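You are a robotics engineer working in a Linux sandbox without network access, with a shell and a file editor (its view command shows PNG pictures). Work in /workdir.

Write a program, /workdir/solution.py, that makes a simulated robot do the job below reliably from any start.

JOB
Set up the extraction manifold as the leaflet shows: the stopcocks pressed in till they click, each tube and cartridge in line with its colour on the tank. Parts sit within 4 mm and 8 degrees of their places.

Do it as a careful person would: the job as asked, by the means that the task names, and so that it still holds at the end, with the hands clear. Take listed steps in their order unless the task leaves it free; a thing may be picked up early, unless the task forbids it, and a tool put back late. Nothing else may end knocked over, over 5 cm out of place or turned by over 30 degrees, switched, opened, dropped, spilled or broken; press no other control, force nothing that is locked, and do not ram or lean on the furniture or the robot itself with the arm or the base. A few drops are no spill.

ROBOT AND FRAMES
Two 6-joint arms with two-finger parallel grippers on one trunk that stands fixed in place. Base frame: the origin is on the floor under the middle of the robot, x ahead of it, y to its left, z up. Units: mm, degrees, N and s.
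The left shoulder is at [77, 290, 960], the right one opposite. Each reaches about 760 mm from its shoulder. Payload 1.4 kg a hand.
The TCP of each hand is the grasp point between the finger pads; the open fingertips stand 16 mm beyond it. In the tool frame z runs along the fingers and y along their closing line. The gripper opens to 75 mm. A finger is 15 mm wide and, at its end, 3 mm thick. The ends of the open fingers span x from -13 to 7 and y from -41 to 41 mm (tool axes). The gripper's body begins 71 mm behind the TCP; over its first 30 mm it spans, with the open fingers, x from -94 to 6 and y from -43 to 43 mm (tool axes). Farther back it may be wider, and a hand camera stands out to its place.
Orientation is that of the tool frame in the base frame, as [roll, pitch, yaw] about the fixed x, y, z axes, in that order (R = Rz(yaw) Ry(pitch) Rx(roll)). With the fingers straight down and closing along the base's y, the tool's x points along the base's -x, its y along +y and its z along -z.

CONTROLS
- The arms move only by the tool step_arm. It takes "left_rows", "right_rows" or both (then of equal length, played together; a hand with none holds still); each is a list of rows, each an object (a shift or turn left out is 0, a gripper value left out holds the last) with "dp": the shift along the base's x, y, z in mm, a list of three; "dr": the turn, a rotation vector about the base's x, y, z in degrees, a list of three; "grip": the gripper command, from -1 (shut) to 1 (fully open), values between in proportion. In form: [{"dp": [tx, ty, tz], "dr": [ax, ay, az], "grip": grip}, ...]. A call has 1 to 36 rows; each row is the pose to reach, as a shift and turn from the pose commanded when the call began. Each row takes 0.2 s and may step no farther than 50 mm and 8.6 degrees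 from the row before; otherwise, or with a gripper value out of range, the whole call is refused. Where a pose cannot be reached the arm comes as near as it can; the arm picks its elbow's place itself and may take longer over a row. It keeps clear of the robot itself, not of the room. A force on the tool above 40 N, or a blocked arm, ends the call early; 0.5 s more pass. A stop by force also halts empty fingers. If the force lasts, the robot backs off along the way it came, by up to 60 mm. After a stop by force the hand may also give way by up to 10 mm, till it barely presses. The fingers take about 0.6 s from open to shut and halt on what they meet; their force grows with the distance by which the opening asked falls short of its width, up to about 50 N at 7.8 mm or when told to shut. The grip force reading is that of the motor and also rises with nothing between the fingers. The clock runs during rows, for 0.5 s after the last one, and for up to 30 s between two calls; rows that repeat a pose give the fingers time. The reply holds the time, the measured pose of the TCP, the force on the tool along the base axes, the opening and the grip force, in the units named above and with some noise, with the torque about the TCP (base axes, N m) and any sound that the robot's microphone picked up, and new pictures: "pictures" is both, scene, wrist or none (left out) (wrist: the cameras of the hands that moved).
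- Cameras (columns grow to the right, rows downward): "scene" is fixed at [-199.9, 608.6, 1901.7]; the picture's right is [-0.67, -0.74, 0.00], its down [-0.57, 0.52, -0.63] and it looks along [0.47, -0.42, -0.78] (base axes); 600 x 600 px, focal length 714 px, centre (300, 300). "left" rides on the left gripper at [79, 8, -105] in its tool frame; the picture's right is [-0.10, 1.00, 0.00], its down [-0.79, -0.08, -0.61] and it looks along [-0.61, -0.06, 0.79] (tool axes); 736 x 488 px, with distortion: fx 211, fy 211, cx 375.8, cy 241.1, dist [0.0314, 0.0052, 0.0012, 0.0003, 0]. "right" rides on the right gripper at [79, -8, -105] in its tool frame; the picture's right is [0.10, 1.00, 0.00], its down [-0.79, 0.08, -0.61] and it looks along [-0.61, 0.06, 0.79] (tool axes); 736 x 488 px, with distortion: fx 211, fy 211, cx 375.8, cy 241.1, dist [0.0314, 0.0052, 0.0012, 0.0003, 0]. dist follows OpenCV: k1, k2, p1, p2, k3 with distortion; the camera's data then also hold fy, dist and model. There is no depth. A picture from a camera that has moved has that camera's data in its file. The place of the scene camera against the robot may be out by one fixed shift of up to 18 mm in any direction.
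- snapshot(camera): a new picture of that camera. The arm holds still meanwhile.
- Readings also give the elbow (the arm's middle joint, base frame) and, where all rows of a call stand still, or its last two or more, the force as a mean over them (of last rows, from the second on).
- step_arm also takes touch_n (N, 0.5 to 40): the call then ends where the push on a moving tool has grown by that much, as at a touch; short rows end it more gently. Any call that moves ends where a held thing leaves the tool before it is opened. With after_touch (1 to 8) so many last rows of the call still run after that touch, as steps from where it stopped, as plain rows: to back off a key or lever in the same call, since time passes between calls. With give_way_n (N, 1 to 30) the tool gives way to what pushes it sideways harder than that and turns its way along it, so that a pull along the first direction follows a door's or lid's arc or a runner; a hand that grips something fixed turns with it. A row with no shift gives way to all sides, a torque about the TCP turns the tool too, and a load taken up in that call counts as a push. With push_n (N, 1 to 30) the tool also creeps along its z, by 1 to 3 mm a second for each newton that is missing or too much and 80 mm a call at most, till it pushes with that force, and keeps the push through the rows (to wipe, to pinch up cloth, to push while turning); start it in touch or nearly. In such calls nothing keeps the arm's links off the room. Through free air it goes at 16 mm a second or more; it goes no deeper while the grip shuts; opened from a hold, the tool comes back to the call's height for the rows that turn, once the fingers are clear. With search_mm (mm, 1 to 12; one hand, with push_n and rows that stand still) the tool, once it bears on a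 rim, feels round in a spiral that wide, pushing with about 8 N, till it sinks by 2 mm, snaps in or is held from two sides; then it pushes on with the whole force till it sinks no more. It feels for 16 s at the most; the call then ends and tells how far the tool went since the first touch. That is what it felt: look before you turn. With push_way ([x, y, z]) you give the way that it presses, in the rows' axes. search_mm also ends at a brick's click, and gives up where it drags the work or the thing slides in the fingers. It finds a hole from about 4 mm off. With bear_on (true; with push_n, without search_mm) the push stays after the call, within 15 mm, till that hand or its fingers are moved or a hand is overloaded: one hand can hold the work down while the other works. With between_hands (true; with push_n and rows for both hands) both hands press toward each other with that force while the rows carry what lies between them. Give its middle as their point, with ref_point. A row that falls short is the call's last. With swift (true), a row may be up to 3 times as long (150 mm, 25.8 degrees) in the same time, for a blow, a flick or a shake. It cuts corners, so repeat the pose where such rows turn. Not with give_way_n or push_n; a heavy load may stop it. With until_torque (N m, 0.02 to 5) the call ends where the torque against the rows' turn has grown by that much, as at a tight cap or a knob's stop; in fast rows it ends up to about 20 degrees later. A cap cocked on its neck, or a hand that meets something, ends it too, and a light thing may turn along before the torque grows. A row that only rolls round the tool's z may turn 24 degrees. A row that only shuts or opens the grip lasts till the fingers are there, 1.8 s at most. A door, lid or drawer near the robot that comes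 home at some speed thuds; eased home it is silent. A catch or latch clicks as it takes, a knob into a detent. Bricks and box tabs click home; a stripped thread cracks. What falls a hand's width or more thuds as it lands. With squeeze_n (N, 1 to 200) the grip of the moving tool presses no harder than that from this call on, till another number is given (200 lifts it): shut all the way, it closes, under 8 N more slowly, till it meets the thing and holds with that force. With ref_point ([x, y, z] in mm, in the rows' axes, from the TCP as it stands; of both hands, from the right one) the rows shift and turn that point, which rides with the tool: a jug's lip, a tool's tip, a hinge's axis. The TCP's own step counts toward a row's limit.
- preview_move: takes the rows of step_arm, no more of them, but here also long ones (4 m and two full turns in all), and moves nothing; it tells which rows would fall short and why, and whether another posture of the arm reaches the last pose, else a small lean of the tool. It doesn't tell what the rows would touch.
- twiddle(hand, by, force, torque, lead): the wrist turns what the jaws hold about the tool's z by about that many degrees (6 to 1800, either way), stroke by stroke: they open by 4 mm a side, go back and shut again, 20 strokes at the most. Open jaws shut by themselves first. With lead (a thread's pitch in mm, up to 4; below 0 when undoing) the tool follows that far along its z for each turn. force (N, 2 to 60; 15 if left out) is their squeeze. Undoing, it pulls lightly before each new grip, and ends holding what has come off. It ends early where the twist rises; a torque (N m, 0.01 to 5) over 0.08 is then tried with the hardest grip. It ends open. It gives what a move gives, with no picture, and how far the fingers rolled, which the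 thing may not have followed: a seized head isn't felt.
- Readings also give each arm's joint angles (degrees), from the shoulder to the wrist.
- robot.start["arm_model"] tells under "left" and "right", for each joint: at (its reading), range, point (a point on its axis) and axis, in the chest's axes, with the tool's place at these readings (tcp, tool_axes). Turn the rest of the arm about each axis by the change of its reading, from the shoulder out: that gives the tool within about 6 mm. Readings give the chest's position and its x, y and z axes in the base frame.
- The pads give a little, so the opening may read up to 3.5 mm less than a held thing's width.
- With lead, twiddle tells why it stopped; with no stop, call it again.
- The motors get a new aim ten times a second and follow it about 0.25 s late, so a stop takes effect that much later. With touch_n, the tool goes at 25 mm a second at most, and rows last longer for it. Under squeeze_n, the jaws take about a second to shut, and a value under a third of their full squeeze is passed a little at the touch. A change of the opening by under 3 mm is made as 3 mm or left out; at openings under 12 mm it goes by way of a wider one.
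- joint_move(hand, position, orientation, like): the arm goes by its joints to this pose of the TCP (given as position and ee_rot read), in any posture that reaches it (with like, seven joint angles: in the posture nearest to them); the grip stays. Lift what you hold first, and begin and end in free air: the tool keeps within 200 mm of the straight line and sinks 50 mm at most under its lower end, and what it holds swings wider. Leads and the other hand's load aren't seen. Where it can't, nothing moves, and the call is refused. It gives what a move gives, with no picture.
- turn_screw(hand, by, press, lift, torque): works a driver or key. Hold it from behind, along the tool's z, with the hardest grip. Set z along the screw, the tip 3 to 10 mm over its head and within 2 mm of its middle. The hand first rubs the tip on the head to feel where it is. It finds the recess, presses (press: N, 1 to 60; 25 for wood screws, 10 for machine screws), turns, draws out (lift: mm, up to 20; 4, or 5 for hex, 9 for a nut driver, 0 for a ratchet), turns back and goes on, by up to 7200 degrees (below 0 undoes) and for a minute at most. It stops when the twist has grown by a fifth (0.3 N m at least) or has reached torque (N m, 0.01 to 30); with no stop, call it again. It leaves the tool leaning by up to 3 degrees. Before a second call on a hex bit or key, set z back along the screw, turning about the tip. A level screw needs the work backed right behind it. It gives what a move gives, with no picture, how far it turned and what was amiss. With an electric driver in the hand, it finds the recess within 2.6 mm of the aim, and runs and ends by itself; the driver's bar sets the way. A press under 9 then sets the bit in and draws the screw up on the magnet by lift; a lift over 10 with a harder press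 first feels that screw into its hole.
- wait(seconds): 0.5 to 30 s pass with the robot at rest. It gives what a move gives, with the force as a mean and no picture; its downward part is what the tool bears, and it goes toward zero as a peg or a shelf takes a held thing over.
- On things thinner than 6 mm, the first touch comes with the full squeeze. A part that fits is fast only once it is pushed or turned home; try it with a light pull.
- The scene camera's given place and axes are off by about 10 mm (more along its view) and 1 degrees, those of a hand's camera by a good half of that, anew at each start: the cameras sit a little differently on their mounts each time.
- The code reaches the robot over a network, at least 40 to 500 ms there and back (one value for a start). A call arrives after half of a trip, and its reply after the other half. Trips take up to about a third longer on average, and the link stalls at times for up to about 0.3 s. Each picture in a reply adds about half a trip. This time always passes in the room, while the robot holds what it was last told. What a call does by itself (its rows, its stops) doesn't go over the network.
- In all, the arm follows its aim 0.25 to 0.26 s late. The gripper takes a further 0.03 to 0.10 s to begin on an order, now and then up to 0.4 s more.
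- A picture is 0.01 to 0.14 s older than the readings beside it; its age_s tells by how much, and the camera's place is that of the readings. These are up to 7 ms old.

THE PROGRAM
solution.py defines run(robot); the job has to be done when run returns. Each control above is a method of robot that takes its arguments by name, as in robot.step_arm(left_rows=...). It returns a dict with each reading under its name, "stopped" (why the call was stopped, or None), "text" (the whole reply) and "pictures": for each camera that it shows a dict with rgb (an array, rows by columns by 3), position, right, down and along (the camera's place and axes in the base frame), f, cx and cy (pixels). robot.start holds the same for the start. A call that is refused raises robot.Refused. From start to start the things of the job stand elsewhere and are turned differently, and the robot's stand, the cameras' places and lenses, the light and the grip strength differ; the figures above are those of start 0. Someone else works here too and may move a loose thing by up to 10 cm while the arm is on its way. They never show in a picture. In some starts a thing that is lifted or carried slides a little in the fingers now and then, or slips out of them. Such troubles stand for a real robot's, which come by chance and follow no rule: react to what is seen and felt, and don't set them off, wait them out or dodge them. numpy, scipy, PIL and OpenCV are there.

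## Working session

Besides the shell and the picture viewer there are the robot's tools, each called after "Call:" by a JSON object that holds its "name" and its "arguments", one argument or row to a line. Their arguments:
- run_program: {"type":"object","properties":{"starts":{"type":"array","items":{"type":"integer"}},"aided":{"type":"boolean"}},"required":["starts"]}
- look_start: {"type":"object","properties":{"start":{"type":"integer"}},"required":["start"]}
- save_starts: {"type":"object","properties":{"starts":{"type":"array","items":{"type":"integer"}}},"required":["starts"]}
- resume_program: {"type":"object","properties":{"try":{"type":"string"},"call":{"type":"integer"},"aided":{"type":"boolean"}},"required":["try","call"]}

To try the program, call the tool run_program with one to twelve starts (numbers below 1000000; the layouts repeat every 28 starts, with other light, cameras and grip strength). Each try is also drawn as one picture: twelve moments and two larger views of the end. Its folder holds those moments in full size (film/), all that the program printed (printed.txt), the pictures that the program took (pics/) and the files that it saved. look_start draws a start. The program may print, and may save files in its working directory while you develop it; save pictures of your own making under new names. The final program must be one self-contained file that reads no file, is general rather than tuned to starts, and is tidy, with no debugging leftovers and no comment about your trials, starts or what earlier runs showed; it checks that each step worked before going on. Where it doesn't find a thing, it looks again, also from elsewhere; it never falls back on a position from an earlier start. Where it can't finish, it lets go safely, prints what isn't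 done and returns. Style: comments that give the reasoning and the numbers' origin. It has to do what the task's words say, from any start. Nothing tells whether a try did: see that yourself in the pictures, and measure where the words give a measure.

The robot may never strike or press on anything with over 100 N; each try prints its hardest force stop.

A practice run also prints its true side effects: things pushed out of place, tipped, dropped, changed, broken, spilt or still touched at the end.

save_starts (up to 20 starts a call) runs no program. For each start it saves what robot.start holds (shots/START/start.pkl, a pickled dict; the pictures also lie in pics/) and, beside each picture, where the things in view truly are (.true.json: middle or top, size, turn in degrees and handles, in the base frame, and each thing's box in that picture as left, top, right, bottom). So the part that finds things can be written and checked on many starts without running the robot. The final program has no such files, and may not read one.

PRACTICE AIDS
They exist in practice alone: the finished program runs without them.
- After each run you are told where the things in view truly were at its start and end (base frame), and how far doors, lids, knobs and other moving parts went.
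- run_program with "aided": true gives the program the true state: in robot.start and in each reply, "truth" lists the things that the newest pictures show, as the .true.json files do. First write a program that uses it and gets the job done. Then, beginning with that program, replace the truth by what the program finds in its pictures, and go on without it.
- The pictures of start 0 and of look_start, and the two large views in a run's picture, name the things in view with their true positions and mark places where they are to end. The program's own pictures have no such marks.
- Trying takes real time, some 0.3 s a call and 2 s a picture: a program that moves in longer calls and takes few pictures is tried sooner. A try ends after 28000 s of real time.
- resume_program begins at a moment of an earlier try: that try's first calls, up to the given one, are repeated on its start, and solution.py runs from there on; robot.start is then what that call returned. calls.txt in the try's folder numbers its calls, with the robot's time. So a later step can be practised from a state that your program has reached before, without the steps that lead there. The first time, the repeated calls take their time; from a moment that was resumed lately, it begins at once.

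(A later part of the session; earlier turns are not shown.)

View /workdir/tmp/m0.png

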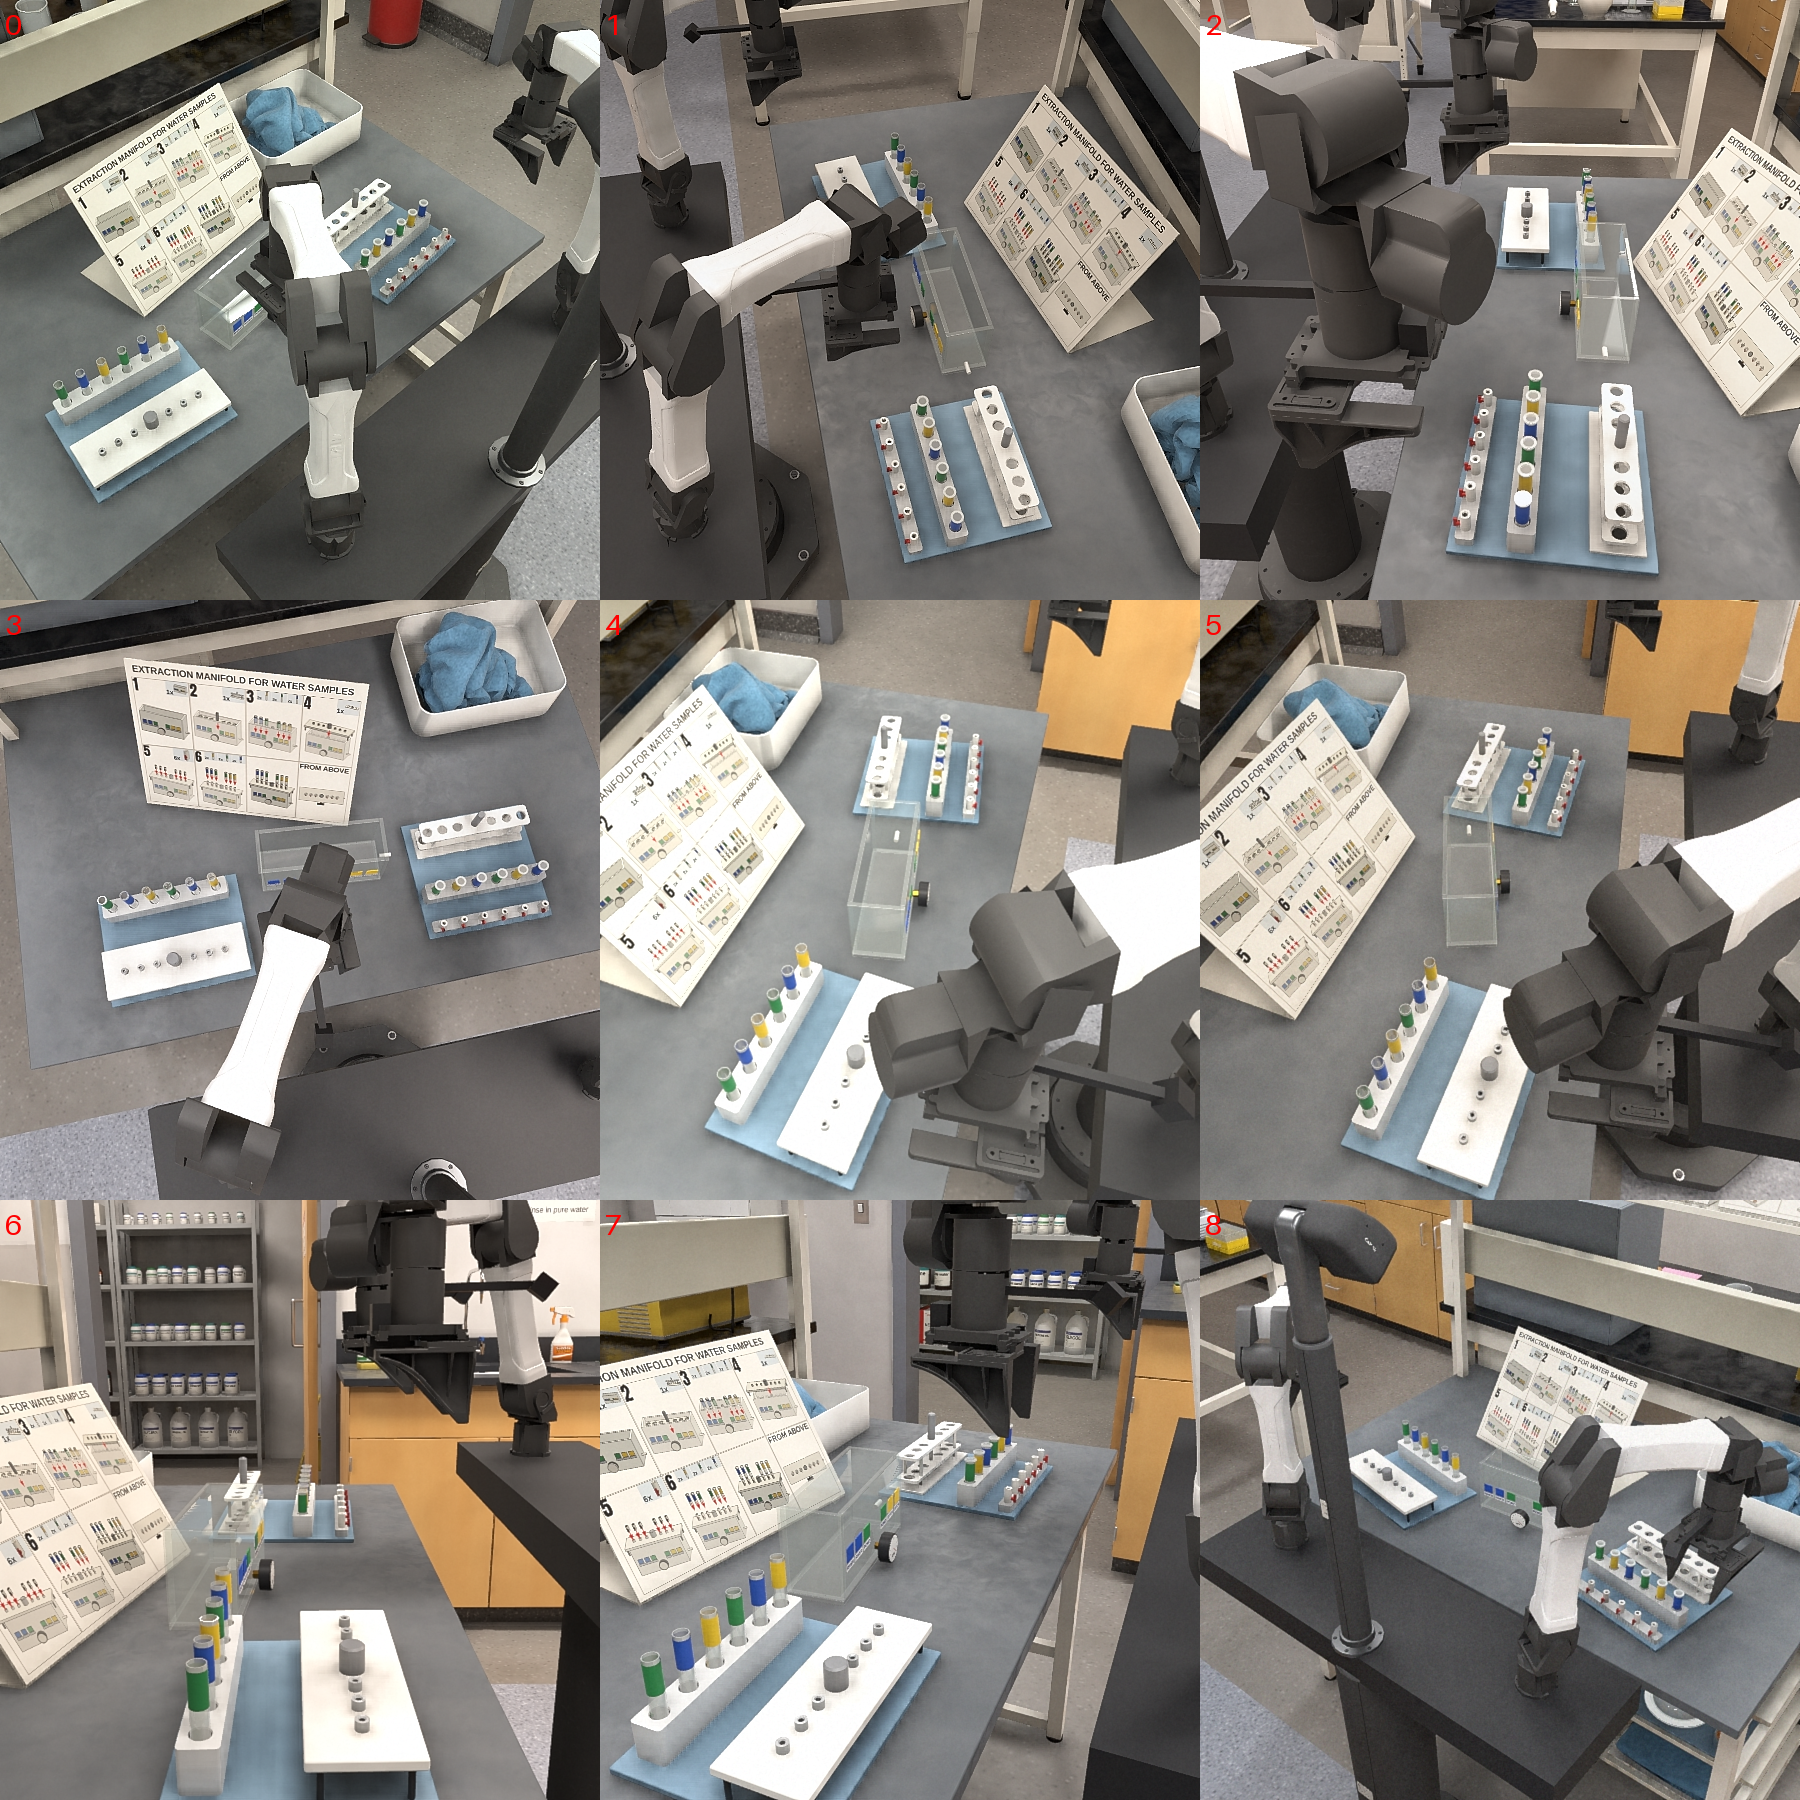

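View /workdir/tmp/leaf.png

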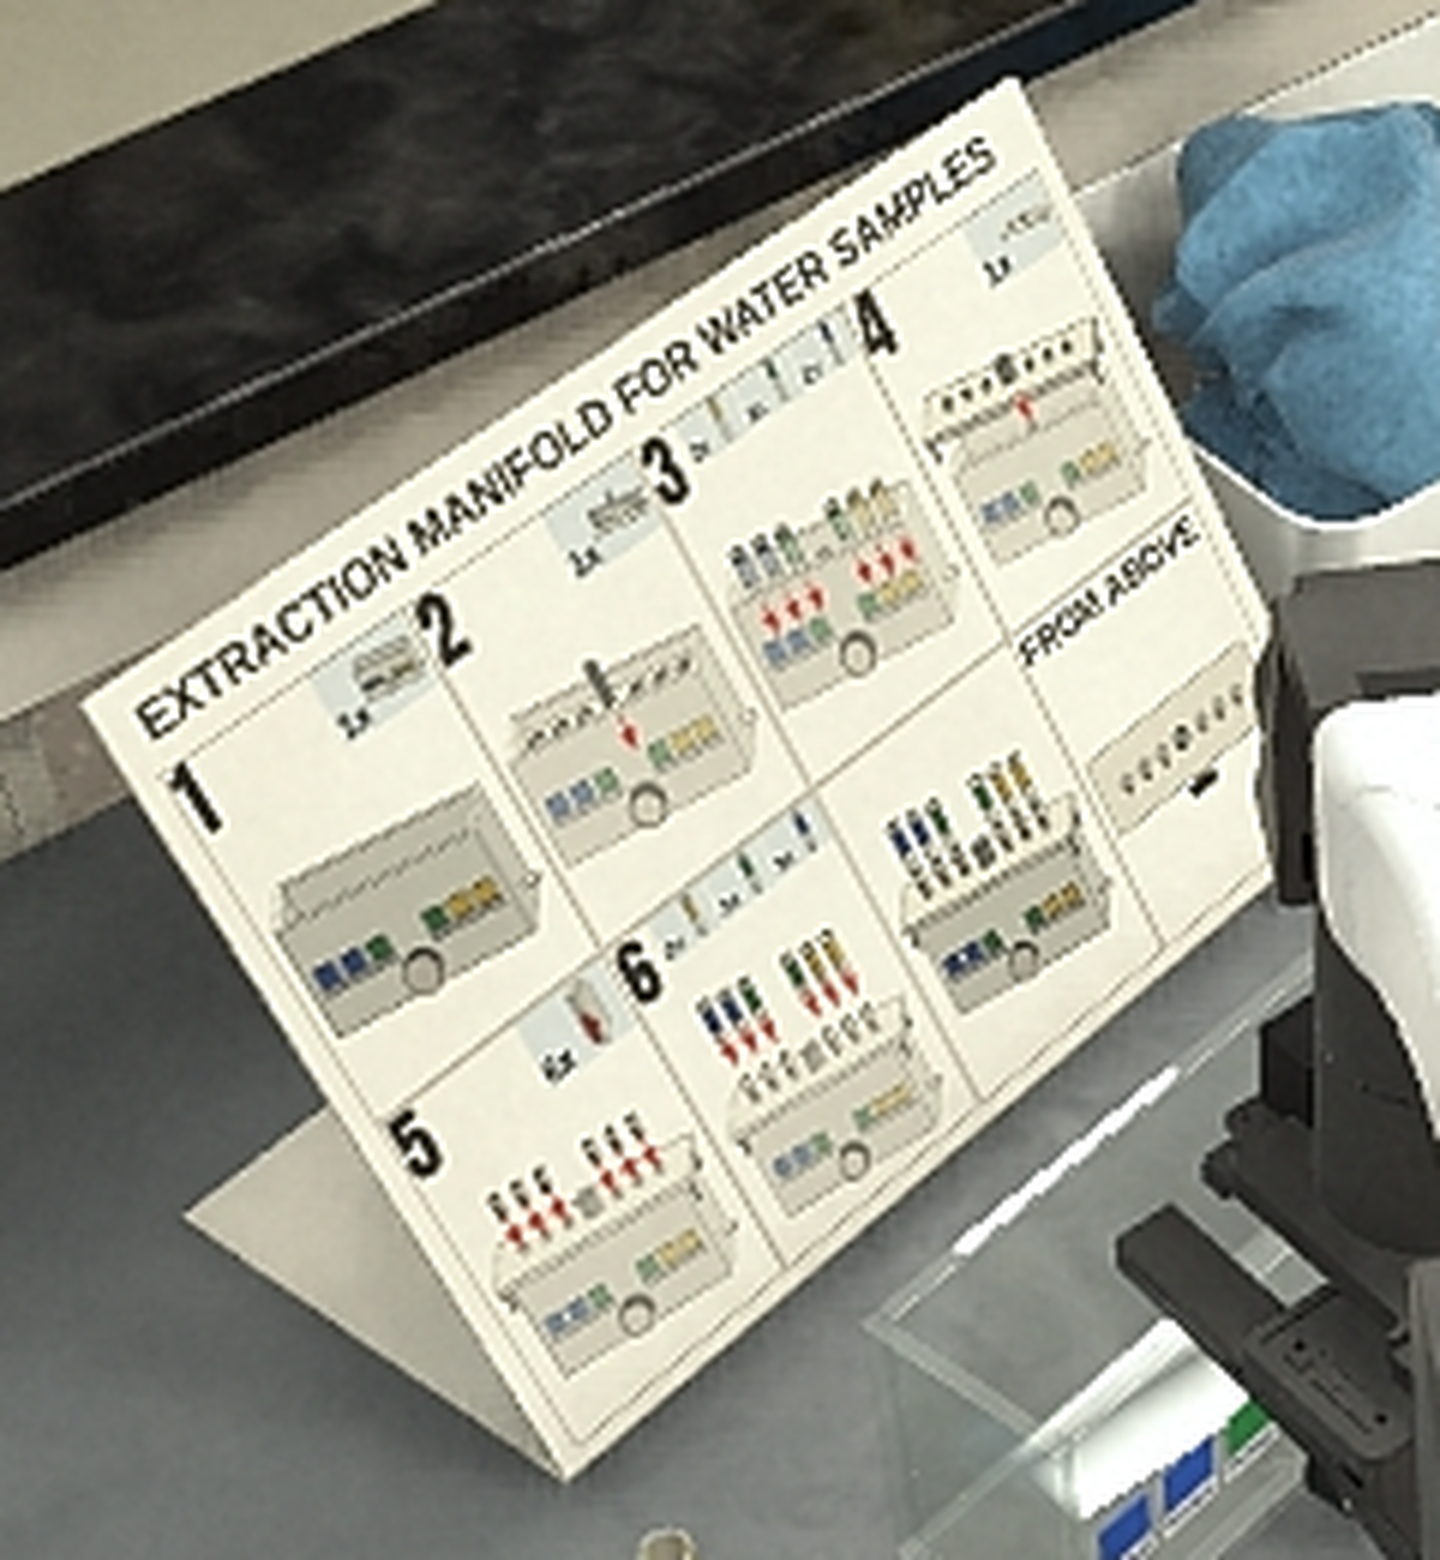

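View /workdir/tmp/m1.png

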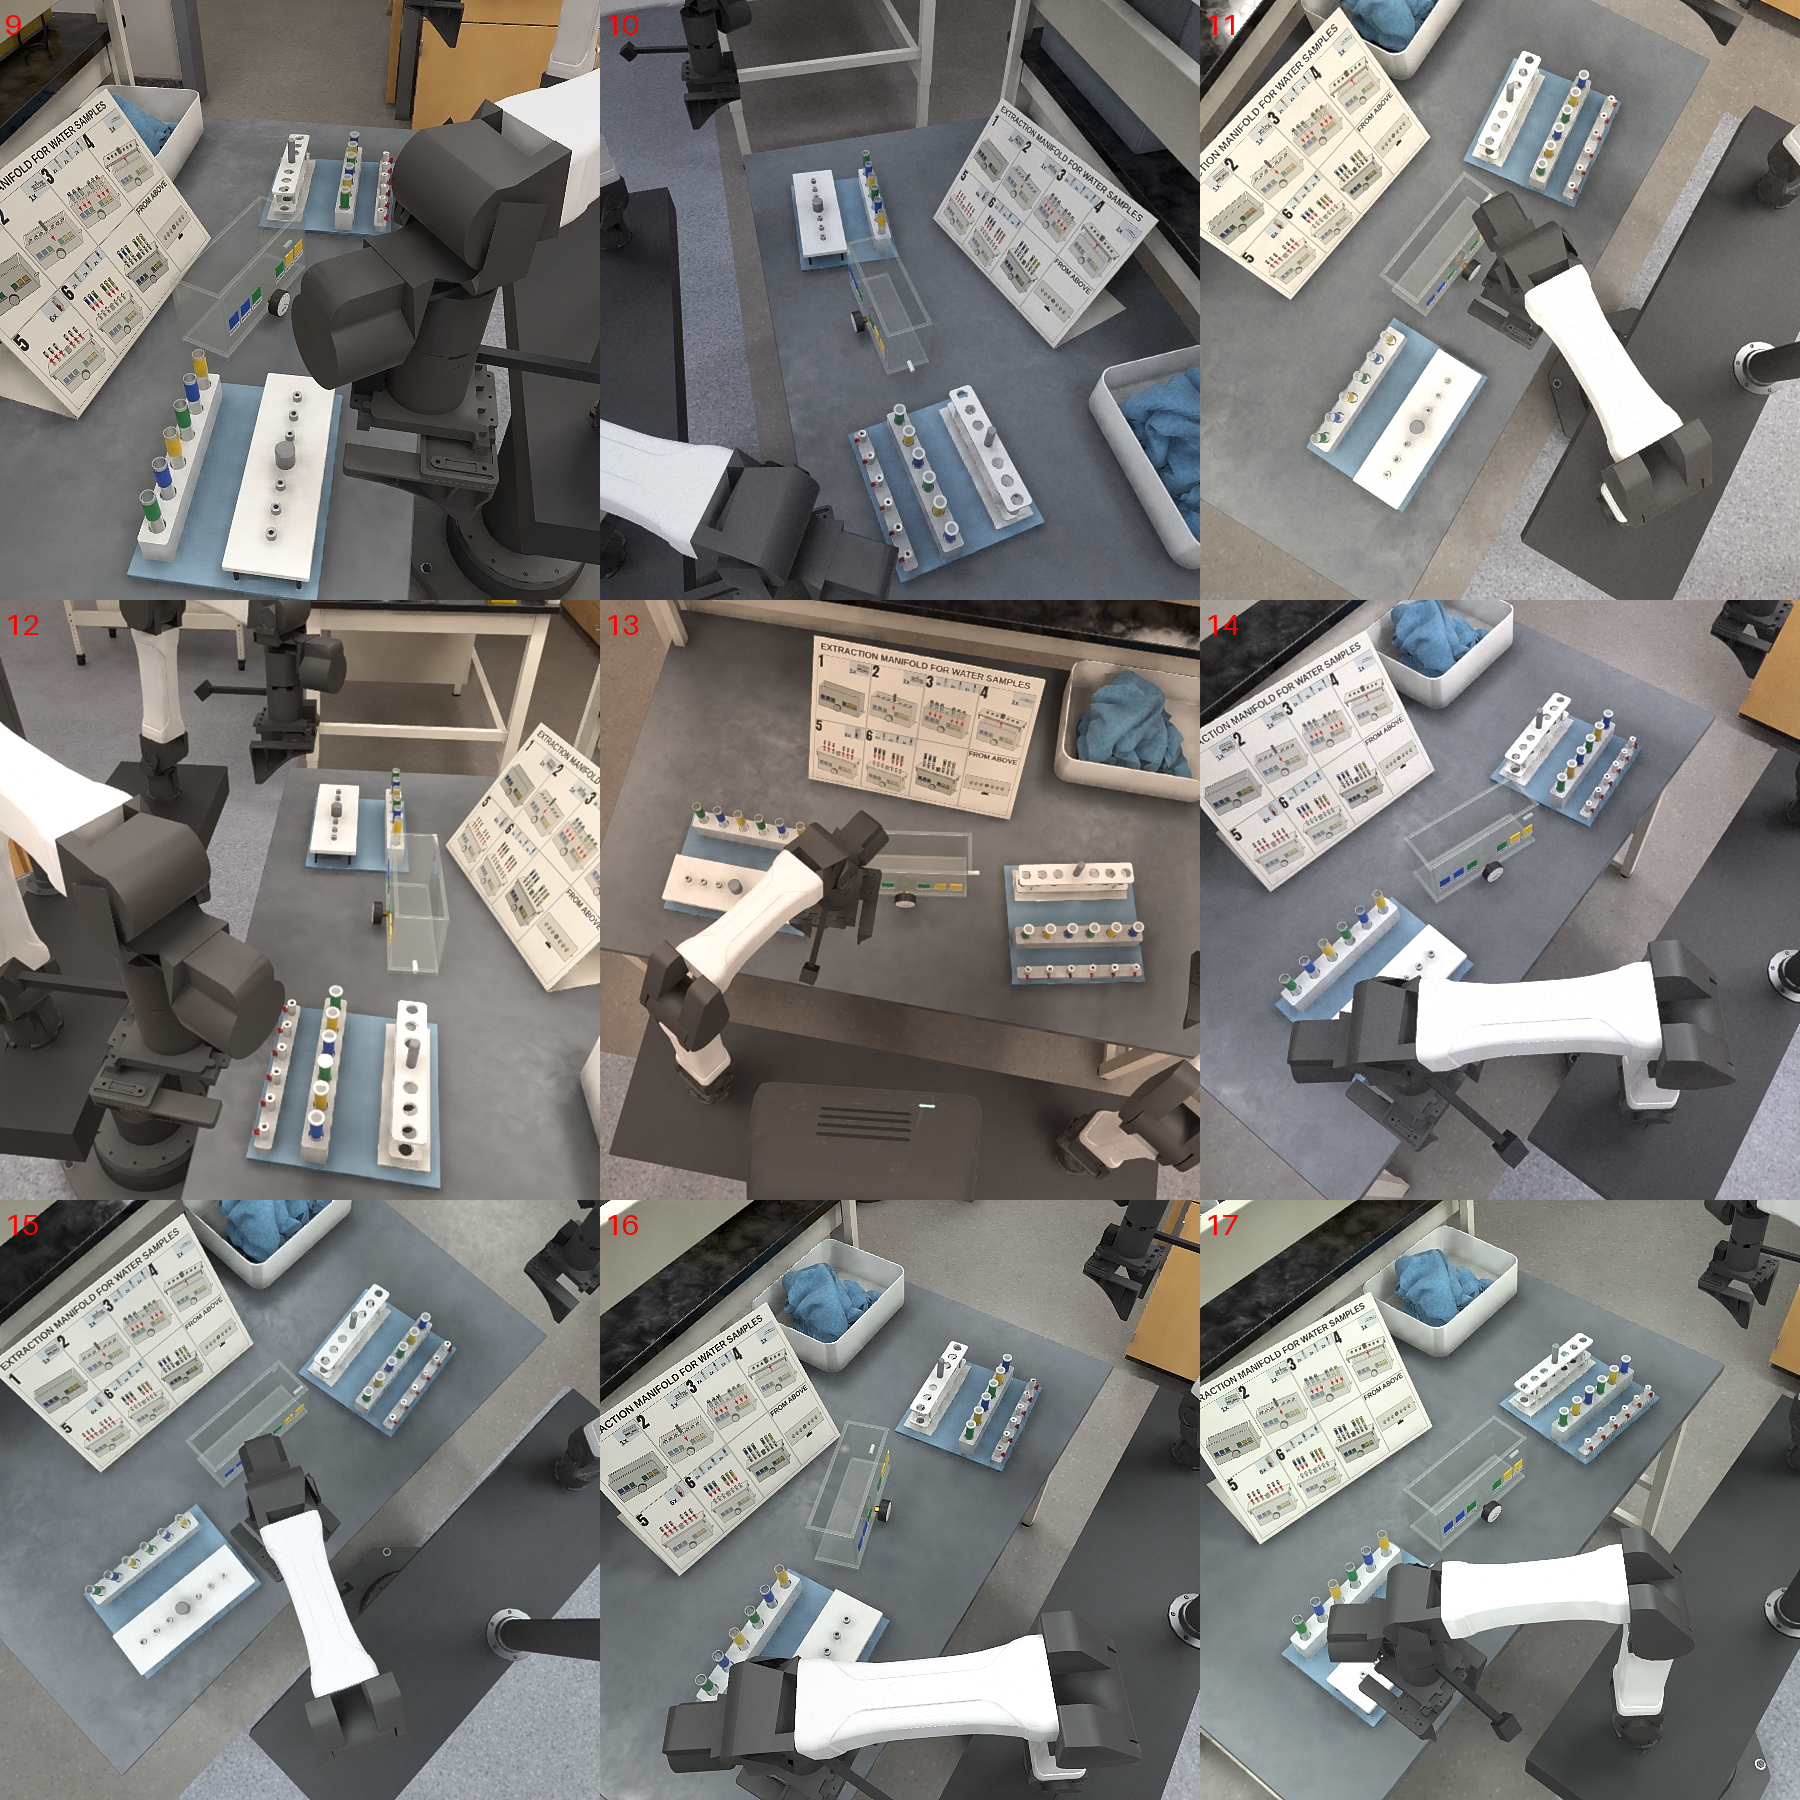

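View /workdir/tmp/m2.png

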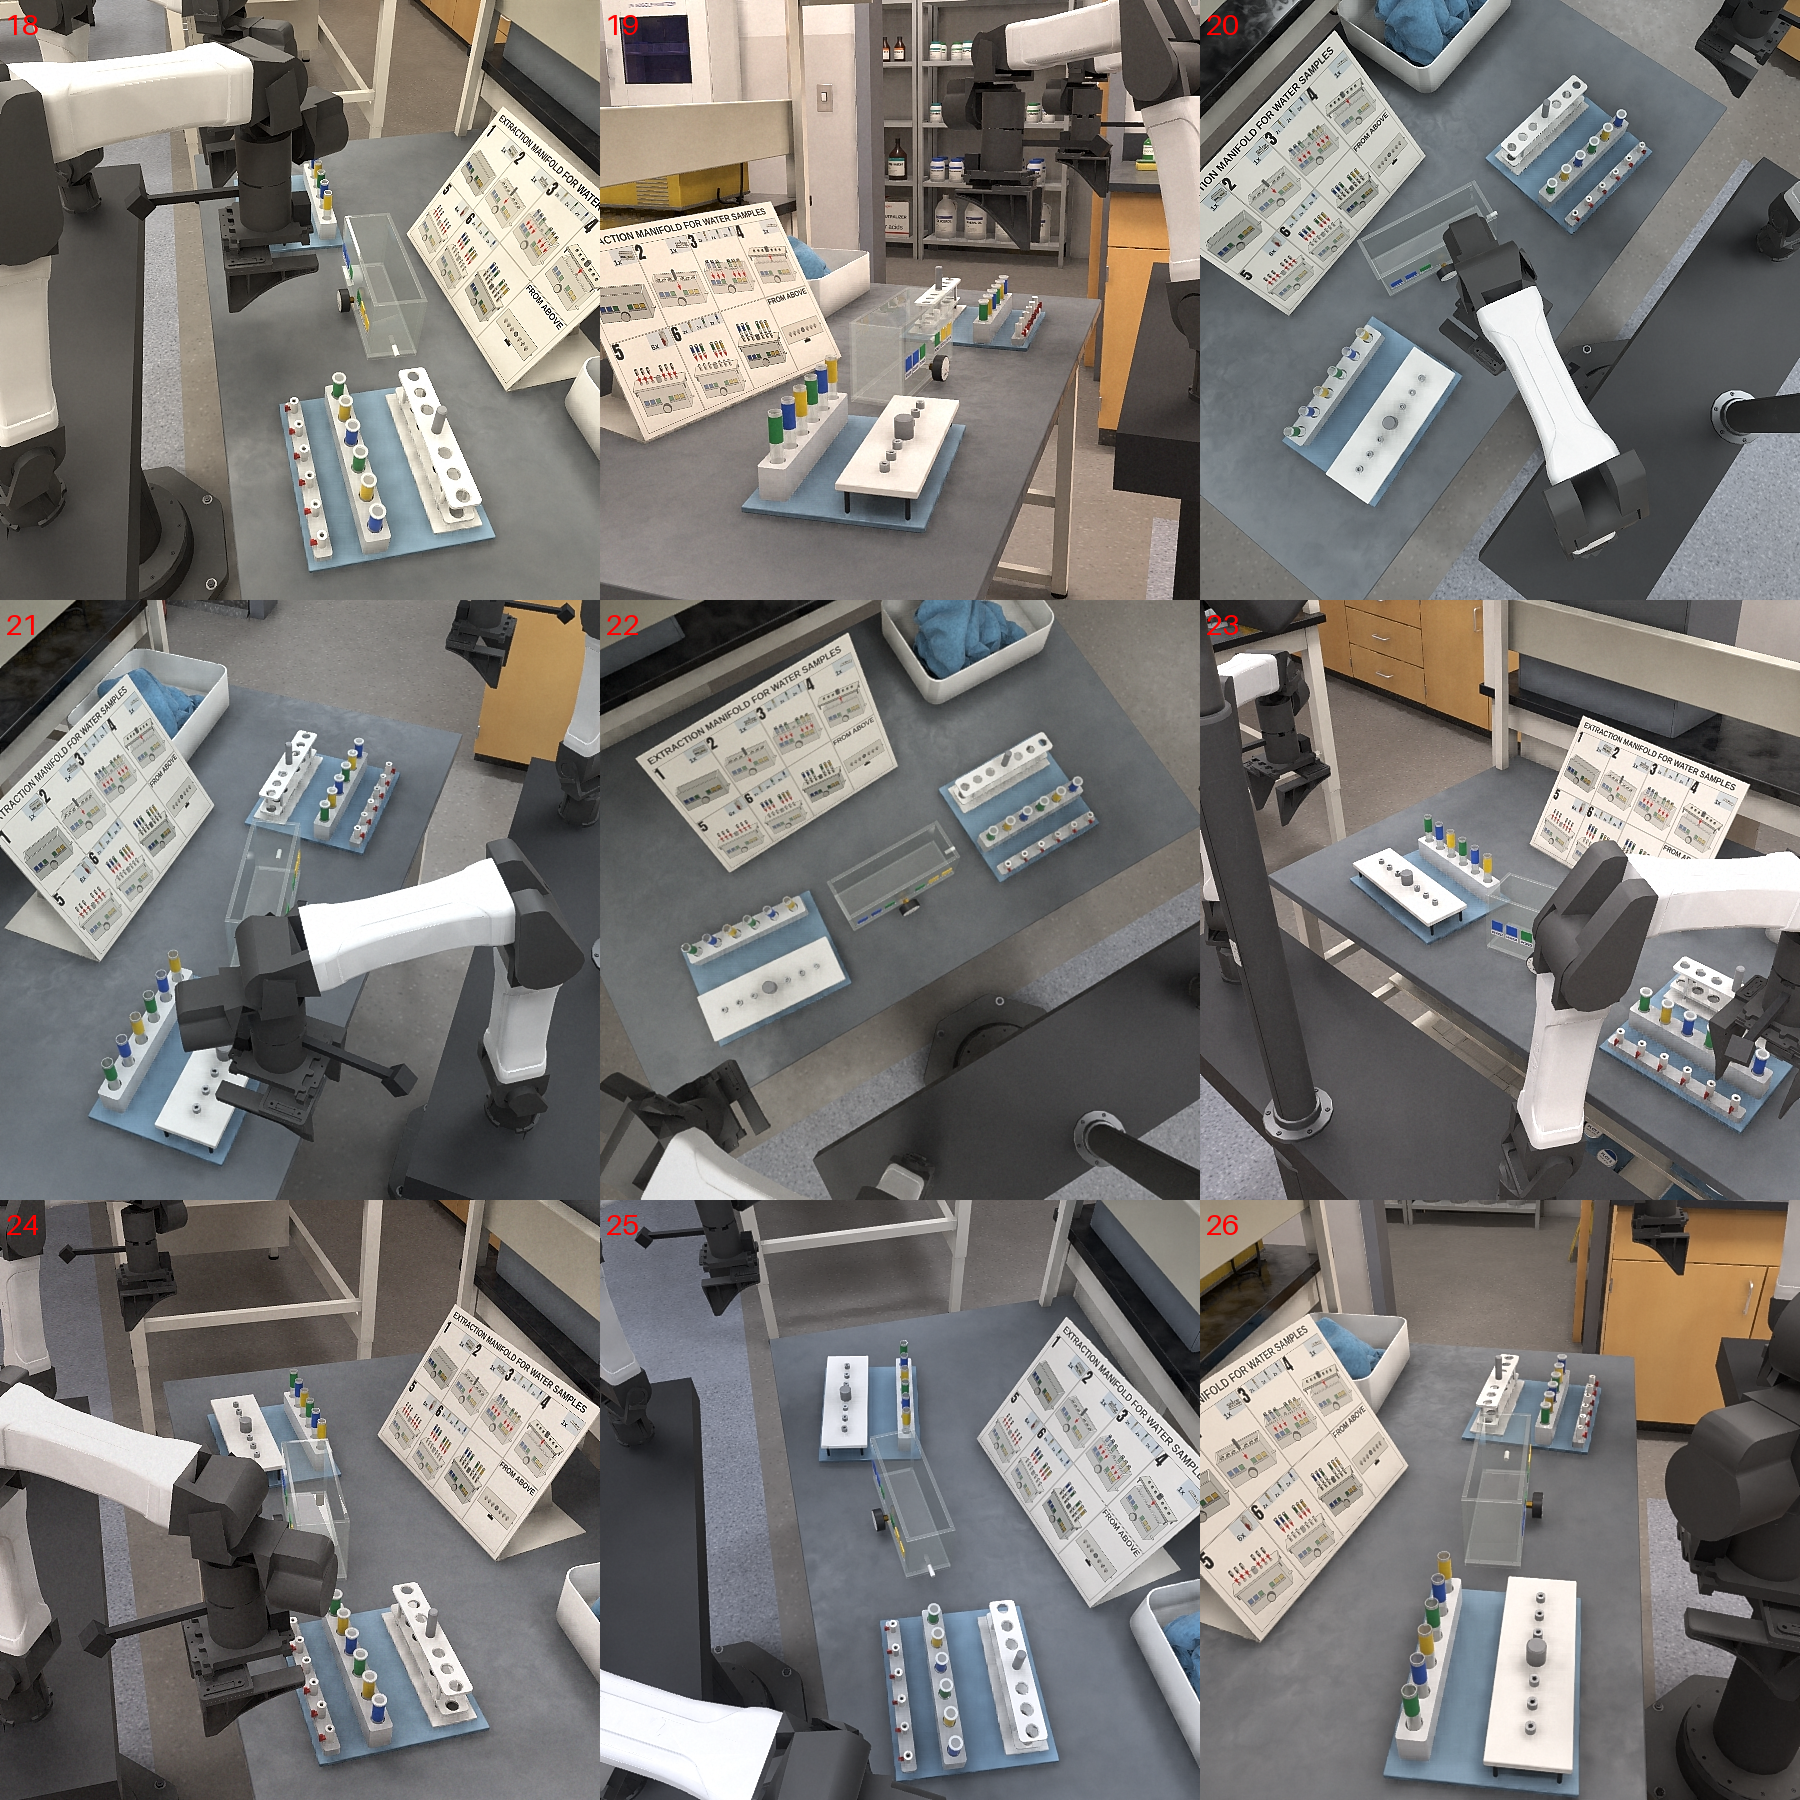

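```bash
mkdir -p /workdir/dev; cd /workdir; cat > dev/kin.py <<'EOF'
import numpy as np
from scipy.spatial.transform import Rotation as Rot
from scipy.optimize import least_squares
J=[0,1,3,4,5,6]
def rv(v): return Rot.from_rotvec(v).as_matrix()
def hand_R(head,tilt,side=0.):
    return Rot.from_euler('z',head,degrees=True).as_matrix()@Rot.from_euler('y',-tilt,degrees=True).as_matrix()@Rot.from_euler('x',side,degrees=True).as_matrix()@np.diag([-1.,1,-1])
class Kin:
    def __init__(s,m,chest=(0,0,960)):
        s.q0=np.array(m['at'])[J]; s.pt=np.array(m['point'])[J]+chest; a=np.array(m['axis'])[J]; s.ax=a/np.linalg.norm(a,axis=1)[:,None]
        s.rng=np.array(m['range'])[J]; s.p0=np.array(m['tcp'])+chest; s.R0=Rot.from_matrix(np.array(m['tool_axes']).T).as_matrix()
    def fk(s,q,full=False):
        R=np.eye(3);t=np.zeros(3);P=[];A=[]
        for i in range(6):
            P.append(R@s.pt[i]+t);A.append(R@s.ax[i])
            r=rv(s.ax[i]*np.radians(q[i]-s.q0[i]))
            t=t+R@(s.pt[i]-r@s.pt[i]);R=R@r
        if full: return R@s.p0+t,R@s.R0,np.array(P),np.array(A)
        return R@s.p0+t,R@s.R0
    def ik(s,p,R,q=None):
        q=s.q0.copy() if q is None else np.array(q,float)
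        for it in range(60):
            a,b,P,A=s.fk(q,True)
            e=np.r_[p-a,200*Rot.from_matrix(R@b.T).as_rotvec()]
            Jm=np.vstack([np.cross(A,a-P).T,200*A.T])
            dq=np.degrees(np.linalg.solve(Jm.T@Jm+25*np.eye(6),Jm.T@e))
            dq*=min(1,20/max(1e-9,np.abs(dq).max()))
            qn=np.clip(q+dq,s.rng[:,0],s.rng[:,1])
            if np.abs(qn-q).max()<1e-2: break
            q=qn
        return q,np.linalg.norm(e)
EOF
cat > dev/reach.py <<'EOF'
import pickle,sys
sys.path.insert(0,'dev')
from kin import *
s=pickle.load(open('shots/0/start.pkl','rb'))
K={h:Kin(s['arm_model'][h]) for h in ('left','right')}
def show(name,h,p):
    base=np.array([60,300 if h=='left' else -300])
    az=np.degrees(np.arctan2(p[1]-base[1],p[0]-base[0]))
    print(name,h,p,'az %.0f'%az)
    for head in (0,az,az*2 if abs(az)>10 else 60, 90*np.sign(az)):
        out=[]
        for tilt in range(0,91,10):
            q,e=K[h].ik(np.array(p,float),hand_R(head,tilt))
            out.append('%4.0f'%q[2] if e<1 else '   .')
        print('   head %4.0f'%head,''.join(out))
show('rack pick','right',(620,-260,845)); show('rack high','right',(620,-260,980)); show('rack tank','right',(550,65,980))
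show('tube pick','left',(600,467,835)); show('tube hi','left',(600,467,960));show('tube far','left',(527,-87,960));show('tube near','left',(540,140,960))
show('lid','left',(420,370,800));show('lid tank','left',(550,28,930))
show('cock pick','right',(360,-178,772));show('cock pick','right',(360,-378,772));show('cock far','right',(590,136,920));show('cock mid','right',(540,70,920));show('cock near','right',(530,-50,920))
show('cart far','right',(590,136,990));show('cart near','right',(530,-50,990))
show('L cock','left',(400,-180,772));show('L cock','left',(400,-260,772));show('L port','left',(590,136,920))
EOF
python3 dev/reach.py
```

```text
rack pick right (620, -260, 845) az 4
   head    0    .   .  14  61  80  95 106 114 119 120
   head    4    .   .  16  61  80  95 106 114 119 120
   head   60    .   .   .  29  51  63  74  82  90  92
   head   90    .   .   .   .   .   .   .   .   .   .
rack high right (620, -260, 980) az 4
   head    0    .   .   .   .  56  77  93 105 114 120
   head    4    .   .   .   .  57  78  93 105 114 121
   head   60    .   .   .   .   .  28  53  69  83  92
   head   90    .   .   .   .   .   .   .   .   .   .
rack tank right (550, 65, 980) az 37
   head    0    .   .   .   .   .  25  57  74  86  93
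   head   37    .   .   .   .   .  56  76  90 100 106
   head   73    .   .   .   .   .  24  57  74  86  93
   head   90    .   .   .   .   .   .   .  49  67  77
tube pick left (600, 467, 835) az 17
   head    0    .   .   .  58  77  92 103 110 115 116
   head   17    .   .  14  60  80  94 105 113 118 118
   head   34    .   .   .  58  77  92 103 110 115 116
   head   90    .   .   .   .   .   .  17  26  28   .
tube hi left (600, 467, 960) az 17
   head    0    .   .   .   .  57  77  92 104 112 118
   head   17    .   .   .  14  60  80  95 106 115 121
   head   34    .   .   .   .  57  77  92 104 112 118
   head   90    .   .   .   .   .   .   .   .   .   .
tube far left (527, -87, 960) az -40
   head    0    .   .   .   .   .  35  60  76  87  93
   head  -40    .   .   .   .  29  63  81  94 103 109
   head  -79    .   .   .   .   .  35  60  76  87  93
   head  -90    .   .   .   .   .   .  41  62  75  83
tube near left (540, 140, 960) az -18
   head    0    .   .  34  63  81  96 109 119 128 133
   head  -18    .   .  37  65  84  99 112 122 131 136
   head  -37    .   .  34  63  81  96 109 119 128 133
   head  -90    .   .   .   .  30  42  49  54  57   .
lid left (420, 370, 800) az 11
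   head    0   93 106 118 129 140 149 157 161   .   .
   head   11   93 106 118 130 140 150 158 162   .   .
   head   22   93 106 118 129 140 149 157 161   .   .
   head   90  103 106 108 109 109 108 104   .   .   .
lid tank left (550, 28, 930) az -29
   head    0    .   .   .  31  61  78  92 103 110 115
   head  -29    .   .   .  42  69  86 100 111 118 123
   head  -58    .   .   .  31  61  78  92 103 110 115
   head  -90    .   .   .   .   .  37  54  66  80  90
cock pick right (360, -178, 772) az 22
   head    0  109 120 130 140 149 157 163   .   .   .
   head   22  108 120 131 142 152 161 167   .   .   .
   head   44  109 120 130 140 149 157 163   .   .   .
   head   90  115 120 124 127 129 129 128 124   .   .
cock pick right (360, -378, 772) az -15
   head    0  112 124 134 145 154 162 168   .   .   .
   head  -15  112 124 135 145 155 164 170   .   .   .
   head  -29  112 124 134 145 154 162 168   .   .   .
   head  -90  120 124 126 128 128 126 122   .   .   .
cock far right (590, 136, 920) az 39
   head    0    .   .   .   .   .   .   .  34  53  61
   head   39    .   .   .   .   .   .  47  66  77  83
   head   79    .   .   .   .   .   .   .  34  53  61
   head   90    .   .   .   .   .   .   .   .  26  42
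cock mid right (540, 70, 920) az 38
   head    0    .   .   .   .   .  51  70  82  91  95
   head   38    .   .   .   .  46  70  86  98 105 110
   head   75    .   .   .   .   .  51  70  82  91  95
   head   90    .   .   .   .   .   .  47  64  76  82
cock near right (530, -50, 920) az 28
   head    0    .   .  14  57  76  90 102 112 119 123
   head   28    .   .  28  62  82  97 109 119 126 130
   head   56    .   .  14  57  76  90 102 112 119 123
   head   90    .   .   .  19  45  57  67  77  88  98
cart far right (590, 136, 990) az 39
   head    0    .   .   .   .   .   .   .   .  44  57
   head   39    .   .   .   .   .   .  19  57  71  80
   head   79    .   .   .   .   .   .   .   .  44  57
   head   90    .   .   .   .   .   .   .   .   .  37
cart near right (530, -50, 990) az 28
   head    0    .   .   .  28  60  78  93 105 114 120
   head   28    .   .   .  40  68  86 100 112 121 128
   head   56    .   .   .  28  60  78  93 105 114 120
   head   90    .   .   .   .   .  33  52  65  80  96
L cock left (400, -180, 772) az -55
   head    0    .   .   .   .  40  55  66  74  79  77
   head  -55    .   .   .  52  73  88  98 104 107 106
   head -109    .   .   .   .  40  55  66  74  79  77
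   head  -90    .   .   .  39  62  76  86  93  96  94
L cock left (400, -260, 772) az -59
   head    0    .   .   .   .   .   .   .   .  30  27
   head  -59    .   .   .   .  22  57  73  81  85  85
   head -117    .   .   .   .   .   .   .   .  30  27
   head  -90    .   .   .   .   .  41  60  70  74  73
L port left (590, 136, 920) az -17
   head    0    .   .   .  47  71  87 100 110 118 121
   head  -17    .   .   .  50  73  90 103 113 120 124
   head  -34    .   .   .  47  71  87 100 110 118 121
   head  -90    .   .   .   .   .   .   .   .  22   .
```

```bash
cd /workdir; cat > dev/base0.py <<'EOF'
import pickle,time
class Hand:
    def __init__(s,robot,name,log):
        s.r=robot;s.n=name;s.log=log;s.k=Kin(robot.start['arm_model'][name]);s.last=robot.start
        s.cp,s.cR=s.pose()
    def pose(s,rep=None):
        rep=rep or s.last
        return np.array(rep[s.n+'_position'],float),Rot.from_euler('xyz',rep[s.n+'_ee_rot'],degrees=True).as_matrix()
    def rows(s,p,R,step=30,turn=6,grip=None,hold=0):
        d=np.array(p,float)-s.cp;w=np.degrees(Rot.from_matrix(R@s.cR.T).as_rotvec())
        n=int(min(36-hold,max(1,np.ceil(max(np.linalg.norm(d)/step,np.linalg.norm(w)/turn)))))
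        rows=[{'dp':(d*(i+1)/n).tolist(),'dr':(w*(i+1)/n).tolist()} for i in range(n)]
        rows+=[dict(rows[-1]) for _ in range(hold)]
        if grip is not None:
            for r in rows:r['grip']=grip
        return rows
    def move(s,p,R=None,step=30,turn=6,grip=None,hold=0,tag='',**kw):
        R=s.cR if R is None else R
        rep=s.r.step_arm(**{s.n+'_rows':s.rows(p,R,step,turn,grip,hold)},**kw)
        s.cp,s.cR=np.array(p,float),R;s.last=rep
        a,b=s.pose()
        print(tag,s.n,'t',rep['time_s'],'cmd',np.round(p,1),'err',np.round(a-p,1),np.round(np.degrees(Rot.from_matrix(b@R.T).as_rotvec()),1),'F',rep[s.n+'_force'],'w',rep[s.n+'_width'],rep['stopped'])
        s.log.append((tag,s.n,(s.cp,s.cR),rep))
        return rep
    def cam_pose(s,c,head,tilt):
        R=hand_R(head,tilt); return np.array(c,float)-R@np.array([79,8 if s.n=='left' else -8,-105.]),R
    def snap(s,tag,cam=None):
        rep=s.r.snapshot(camera=cam or s.n); s.log.append((tag,cam or s.n,(s.cp,s.cR),rep)); return rep
EOF
cat > dev/ex1.py <<'EOF'
def run(robot):
    log=[];t0=time.time()
    L=Hand(robot,'left',log);Rr=Hand(robot,'right',log)
    def look(h,p,head,tilt,tag,grip=None):
        rep=h.move(np.array(p,float),hand_R(head,tilt),tag=tag,grip=grip,hold=2)
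        rep=h.snap(tag)
    try:
        look(Rr,(330,-270,930),0,-10,'r1')
        print(Rr.last['text'])
        look(Rr,(400,-270,900),0,0,'r2')
        look(Rr,(400,-270,830),0,10,'r3')
        look(Rr,(345,-240,790),0,45,'r4',grip=-1)
        look(Rr,(345,-240,900),0,45,'r5',grip=1)
        look(Rr,(500,-256,900),0,30,'r6')
        look(Rr,(600,-256,930),0,30,'r7')
        look(Rr,(400,-300,1000),0,30,'r8')
        look(L,(400,370,950),0,0,'l1')
        look(L,(450,370,870),0,10,'l2')
        look(L,(350,370,800),0,45,'l3')
        look(L,(480,370,880),0,35,'l4')
        look(L,(420,200,1000),0,20,'l5')
        look(L,(450,40,950),0,20,'l6')
        look(L,(420,40,830),0,40,'l7')
        look(L,(450,40,950),0,40,'l8')
        look(L,(640,130,1000),0,55,'l9')
        look(L,(680,40,1000),-10,70,'l10')
        look(L,(670,-30,1010),-20,75,'l11')
        look(L,(400,200,1000),0,30,'l12')
    finally:
        print('real',time.time()-t0)
        pickle.dump(log,open('log.pkl','wb'))
EOF
cat dev/kin.py dev/base0.py dev/ex1.py > solution.py
```

```text
(no output)
```

Call:
{"name": "run_program", "arguments": {
  "starts": [0],
  "aided": true
}}

```text
start 0: the program ran to its end; ended at 56 s after 40 calls; force stops 0; side effects: none; picture: runs/003_start0/film.png
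truly, at the start (base frame, mm): manifold tank middle [533.0, 38.0, 802.0], turned -81.0 degrees; manifold rack middle [570.0, -256.0, 803.0], turned -84.0 degrees; manifold lid middle [428.0, 374.0, 780.0], turned -95.0 degrees; collection tube middle [548.0, 304.0, 798.0], turned -95.0 degrees; collection tube middle [557.0, 424.0, 798.0], turned -95.0 degrees; collection tube middle [560.0, 464.0, 798.0], turned -95.0 degrees; collection tube middle [551.0, 344.0, 798.0], turned -95.0 degrees; collection tube middle [544.0, 264.0, 798.0], turned -95.0 degrees; collection tube middle [554.0, 384.0, 798.0], turned -95.0 degrees; extraction cartridge middle [459.0, -247.0, 785.0], turned -84.0 degrees; extraction cartridge middle [471.0, -367.0, 785.0], turned -84.0 degrees; extraction cartridge middle [463.0, -287.0, 785.0], turned -84.0 degrees; extraction cartridge middle [450.0, -168.0, 785.0], turned -84.0 degrees; extraction cartridge middle [454.0, -208.0, 785.0], turned -84.0 degrees; extraction cartridge middle [467.0, -327.0, 785.0], turned -84.0 degrees; stopcock middle [382.0, -175.0, 768.0], turned -84.0 degrees
truly, at the end (base frame, mm): manifold tank middle [533.0, 38.0, 802.0], turned -81.0 degrees; manifold rack middle [570.0, -256.0, 803.0], turned -84.0 degrees; manifold lid middle [480.0, 360.0, 780.0], turned -93.0 degrees; collection tube middle [548.0, 304.0, 798.0], turned -95.0 degrees; collection tube middle [557.0, 424.0, 798.0], turned -95.0 degrees; collection tube middle [560.0, 464.0, 798.0], turned -95.0 degrees; collection tube middle [551.0, 344.0, 798.0], turned -95.0 degrees; collection tube middle [544.0, 264.0, 798.0], turned -95.0 degrees; collection tube middle [554.0, 384.0, 798.0], turned -95.0 degrees; extraction cartridge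 middle [459.0, -247.0, 785.0], turned -84.0 degrees; extraction cartridge middle [471.0, -367.0, 785.0], turned -84.0 degrees; extraction cartridge middle [463.0, -287.0, 785.0], turned -84.0 degrees; extraction cartridge middle [450.0, -168.0, 785.0], turned -84.0 degrees; extraction cartridge middle [454.0, -208.0, 785.0], turned -84.0 degrees; extraction cartridge middle [467.0, -327.0, 785.0], turned -84.0 degrees; stopcock middle [382.0, -175.0, 768.0], turned -84.0 degrees

right_ee_rot: [-179.8, -9.9, -179.8]
right_force: [-3.1, 0.8, 0.3]
right_mean force: [-2.73, -0.17, -0.52]
right_wrist_torque: [-0.02, 0.02, 0.03]
right_width: 75.0
right_finger_force: 0.0
right_joint angles: [5.0, 19.3, 0.0, 95.8, 74.8, 89.4, 4.7]
right_elbow: [167.0, -290.9, 1208.9]
right joints allow a turn about the tool's z of: [120.0, -130.0]
chest position: [-0.1, 0.1, 960.1]
chest axes: [[1.0, 0.0, 0.0], [0.0, 1.0, 0.0], [0.0, 0.0, 1.0]]
r2 right t 4.7 cmd [ 400. -270.  900.] err [0.  0.  0.9] [ 0.1 -0.  -0.1] F [-0.7, -0.4, 1.0] w 75.0 None
r3 right t 6.9 cmd [ 400. -270.  830.] err [-0.7 -0.2 -0.6] [0.1 0.3 0.2] F [3.8, -0.5, -0.5] w 75.0 None
r4 right t 9.7 cmd [ 345. -240.  790.] err [-1.4  0.6 -0.3] [-0.   0.5  0.2] F [0.2, -0.3, 1.6] w 0.0 None
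r5 right t 12.2 cmd [ 345. -240.  900.] err [0.6 1.  0.5] [ 0.1 -0.1  0.3] F [0.5, -0.1, -1.4] w 75.0 None
r6 right t 15.0 cmd [ 500. -256.  900.] err [ 0.7 -0.9  2.6] [-0.2 -0.3 -0.1] F [-2.8, -0.3, -0.5] w 75.0 None
r7 right t 17.4 cmd [ 600. -256.  930.] err [-0.1 -0.6  2.8] [-0.2 -0.5 -0. ] F [-4.6, -0.9, -1.9] w 75.0 None
r8 right t 20.6 cmd [ 400. -300. 1000.] err [ 1.4 -0.8 -0.5] [-0.3 -0.1 -0.1] F [2.0, 0.5, 0.5] w 75.0 None
l1 left t 24.0 cmd [400. 370. 950.] err [-1.2  0.2  0. ] [0.3 0.1 0.2] F [-3.8, -0.2, -0.6] w 75.0 None
l2 left t 26.4 cmd [450. 370. 870.] err [-1.7 -1.2 -0.3] [ 0.1  0.2 -0.1] F [1.3, 0.4, 0.5] w 75.0 None
l3 left t 29.2 cmd [350. 370. 800.] err [-0.6  0.6 -0.7] [-0.   0.4  0.2] F [2.4, 0.3, -1.5] w 75.0 None
l4 left t 32.1 cmd [480. 370. 880.] err [ 2.3 -0.1  1.9] [ 0.1 -0.6 -0.5] F [-2.3, 0.2, 0.3] w 75.0 None
l5 left t 35.3 cmd [ 420.  200. 1000.] err [-0.3 -1.   0.4] [-0.1 -0.4 -0.5] F [-2.3, 1.4, -1.4] w 75.0 None
l6 left t 38.1 cmd [450.  40. 950.] err [ 0.3 -1.2  1.1] [-0.4 -0.1 -0.3] F [-3.8, 1.5, -1.7] w 75.0 None
l7 left t 40.7 cmd [420.  40. 830.] err [-0.7 -0.3  1.7] [ 0.   0.1 -0.2] F [0.7, -0.1, 1.5] w 75.0 None
l8 left t 43.3 cmd [450.  40. 950.] err [ 0.7 -0.2 -1.4] [ 0.2 -0.2  0.4] F [-0.6, 0.8, -0.9] w 75.0 None
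l9 left t 46.6 cmd [ 640.  130. 1000.] err [-1.1  0.7 -1.4] [0.3 0.2 0.5] F [-3.7, 1.8, -0.6] w 75.0 None
l10 left t 49.0 cmd [ 680.   40. 1000.] err [-1.9  1.5 -1.2] [0.1 0.2 0.5] F [-2.8, 1.3, 0.8] w 75.0 None
l11 left t 51.2 cmd [ 670.  -30. 1010.] err [-1.8  2.5 -3.2] [0.1 0.4 0.3] F [-4.5, 3.3, -0.3] w 75.0 None
l12 left t 55.2 cmd [ 400.  200. 1000.] err [1.1 0.4 0.9] [ 0.4 -0.3 -0. ] F [1.6, -0.3, 1.3] w 75.0 None
real 45.701663970947266
```

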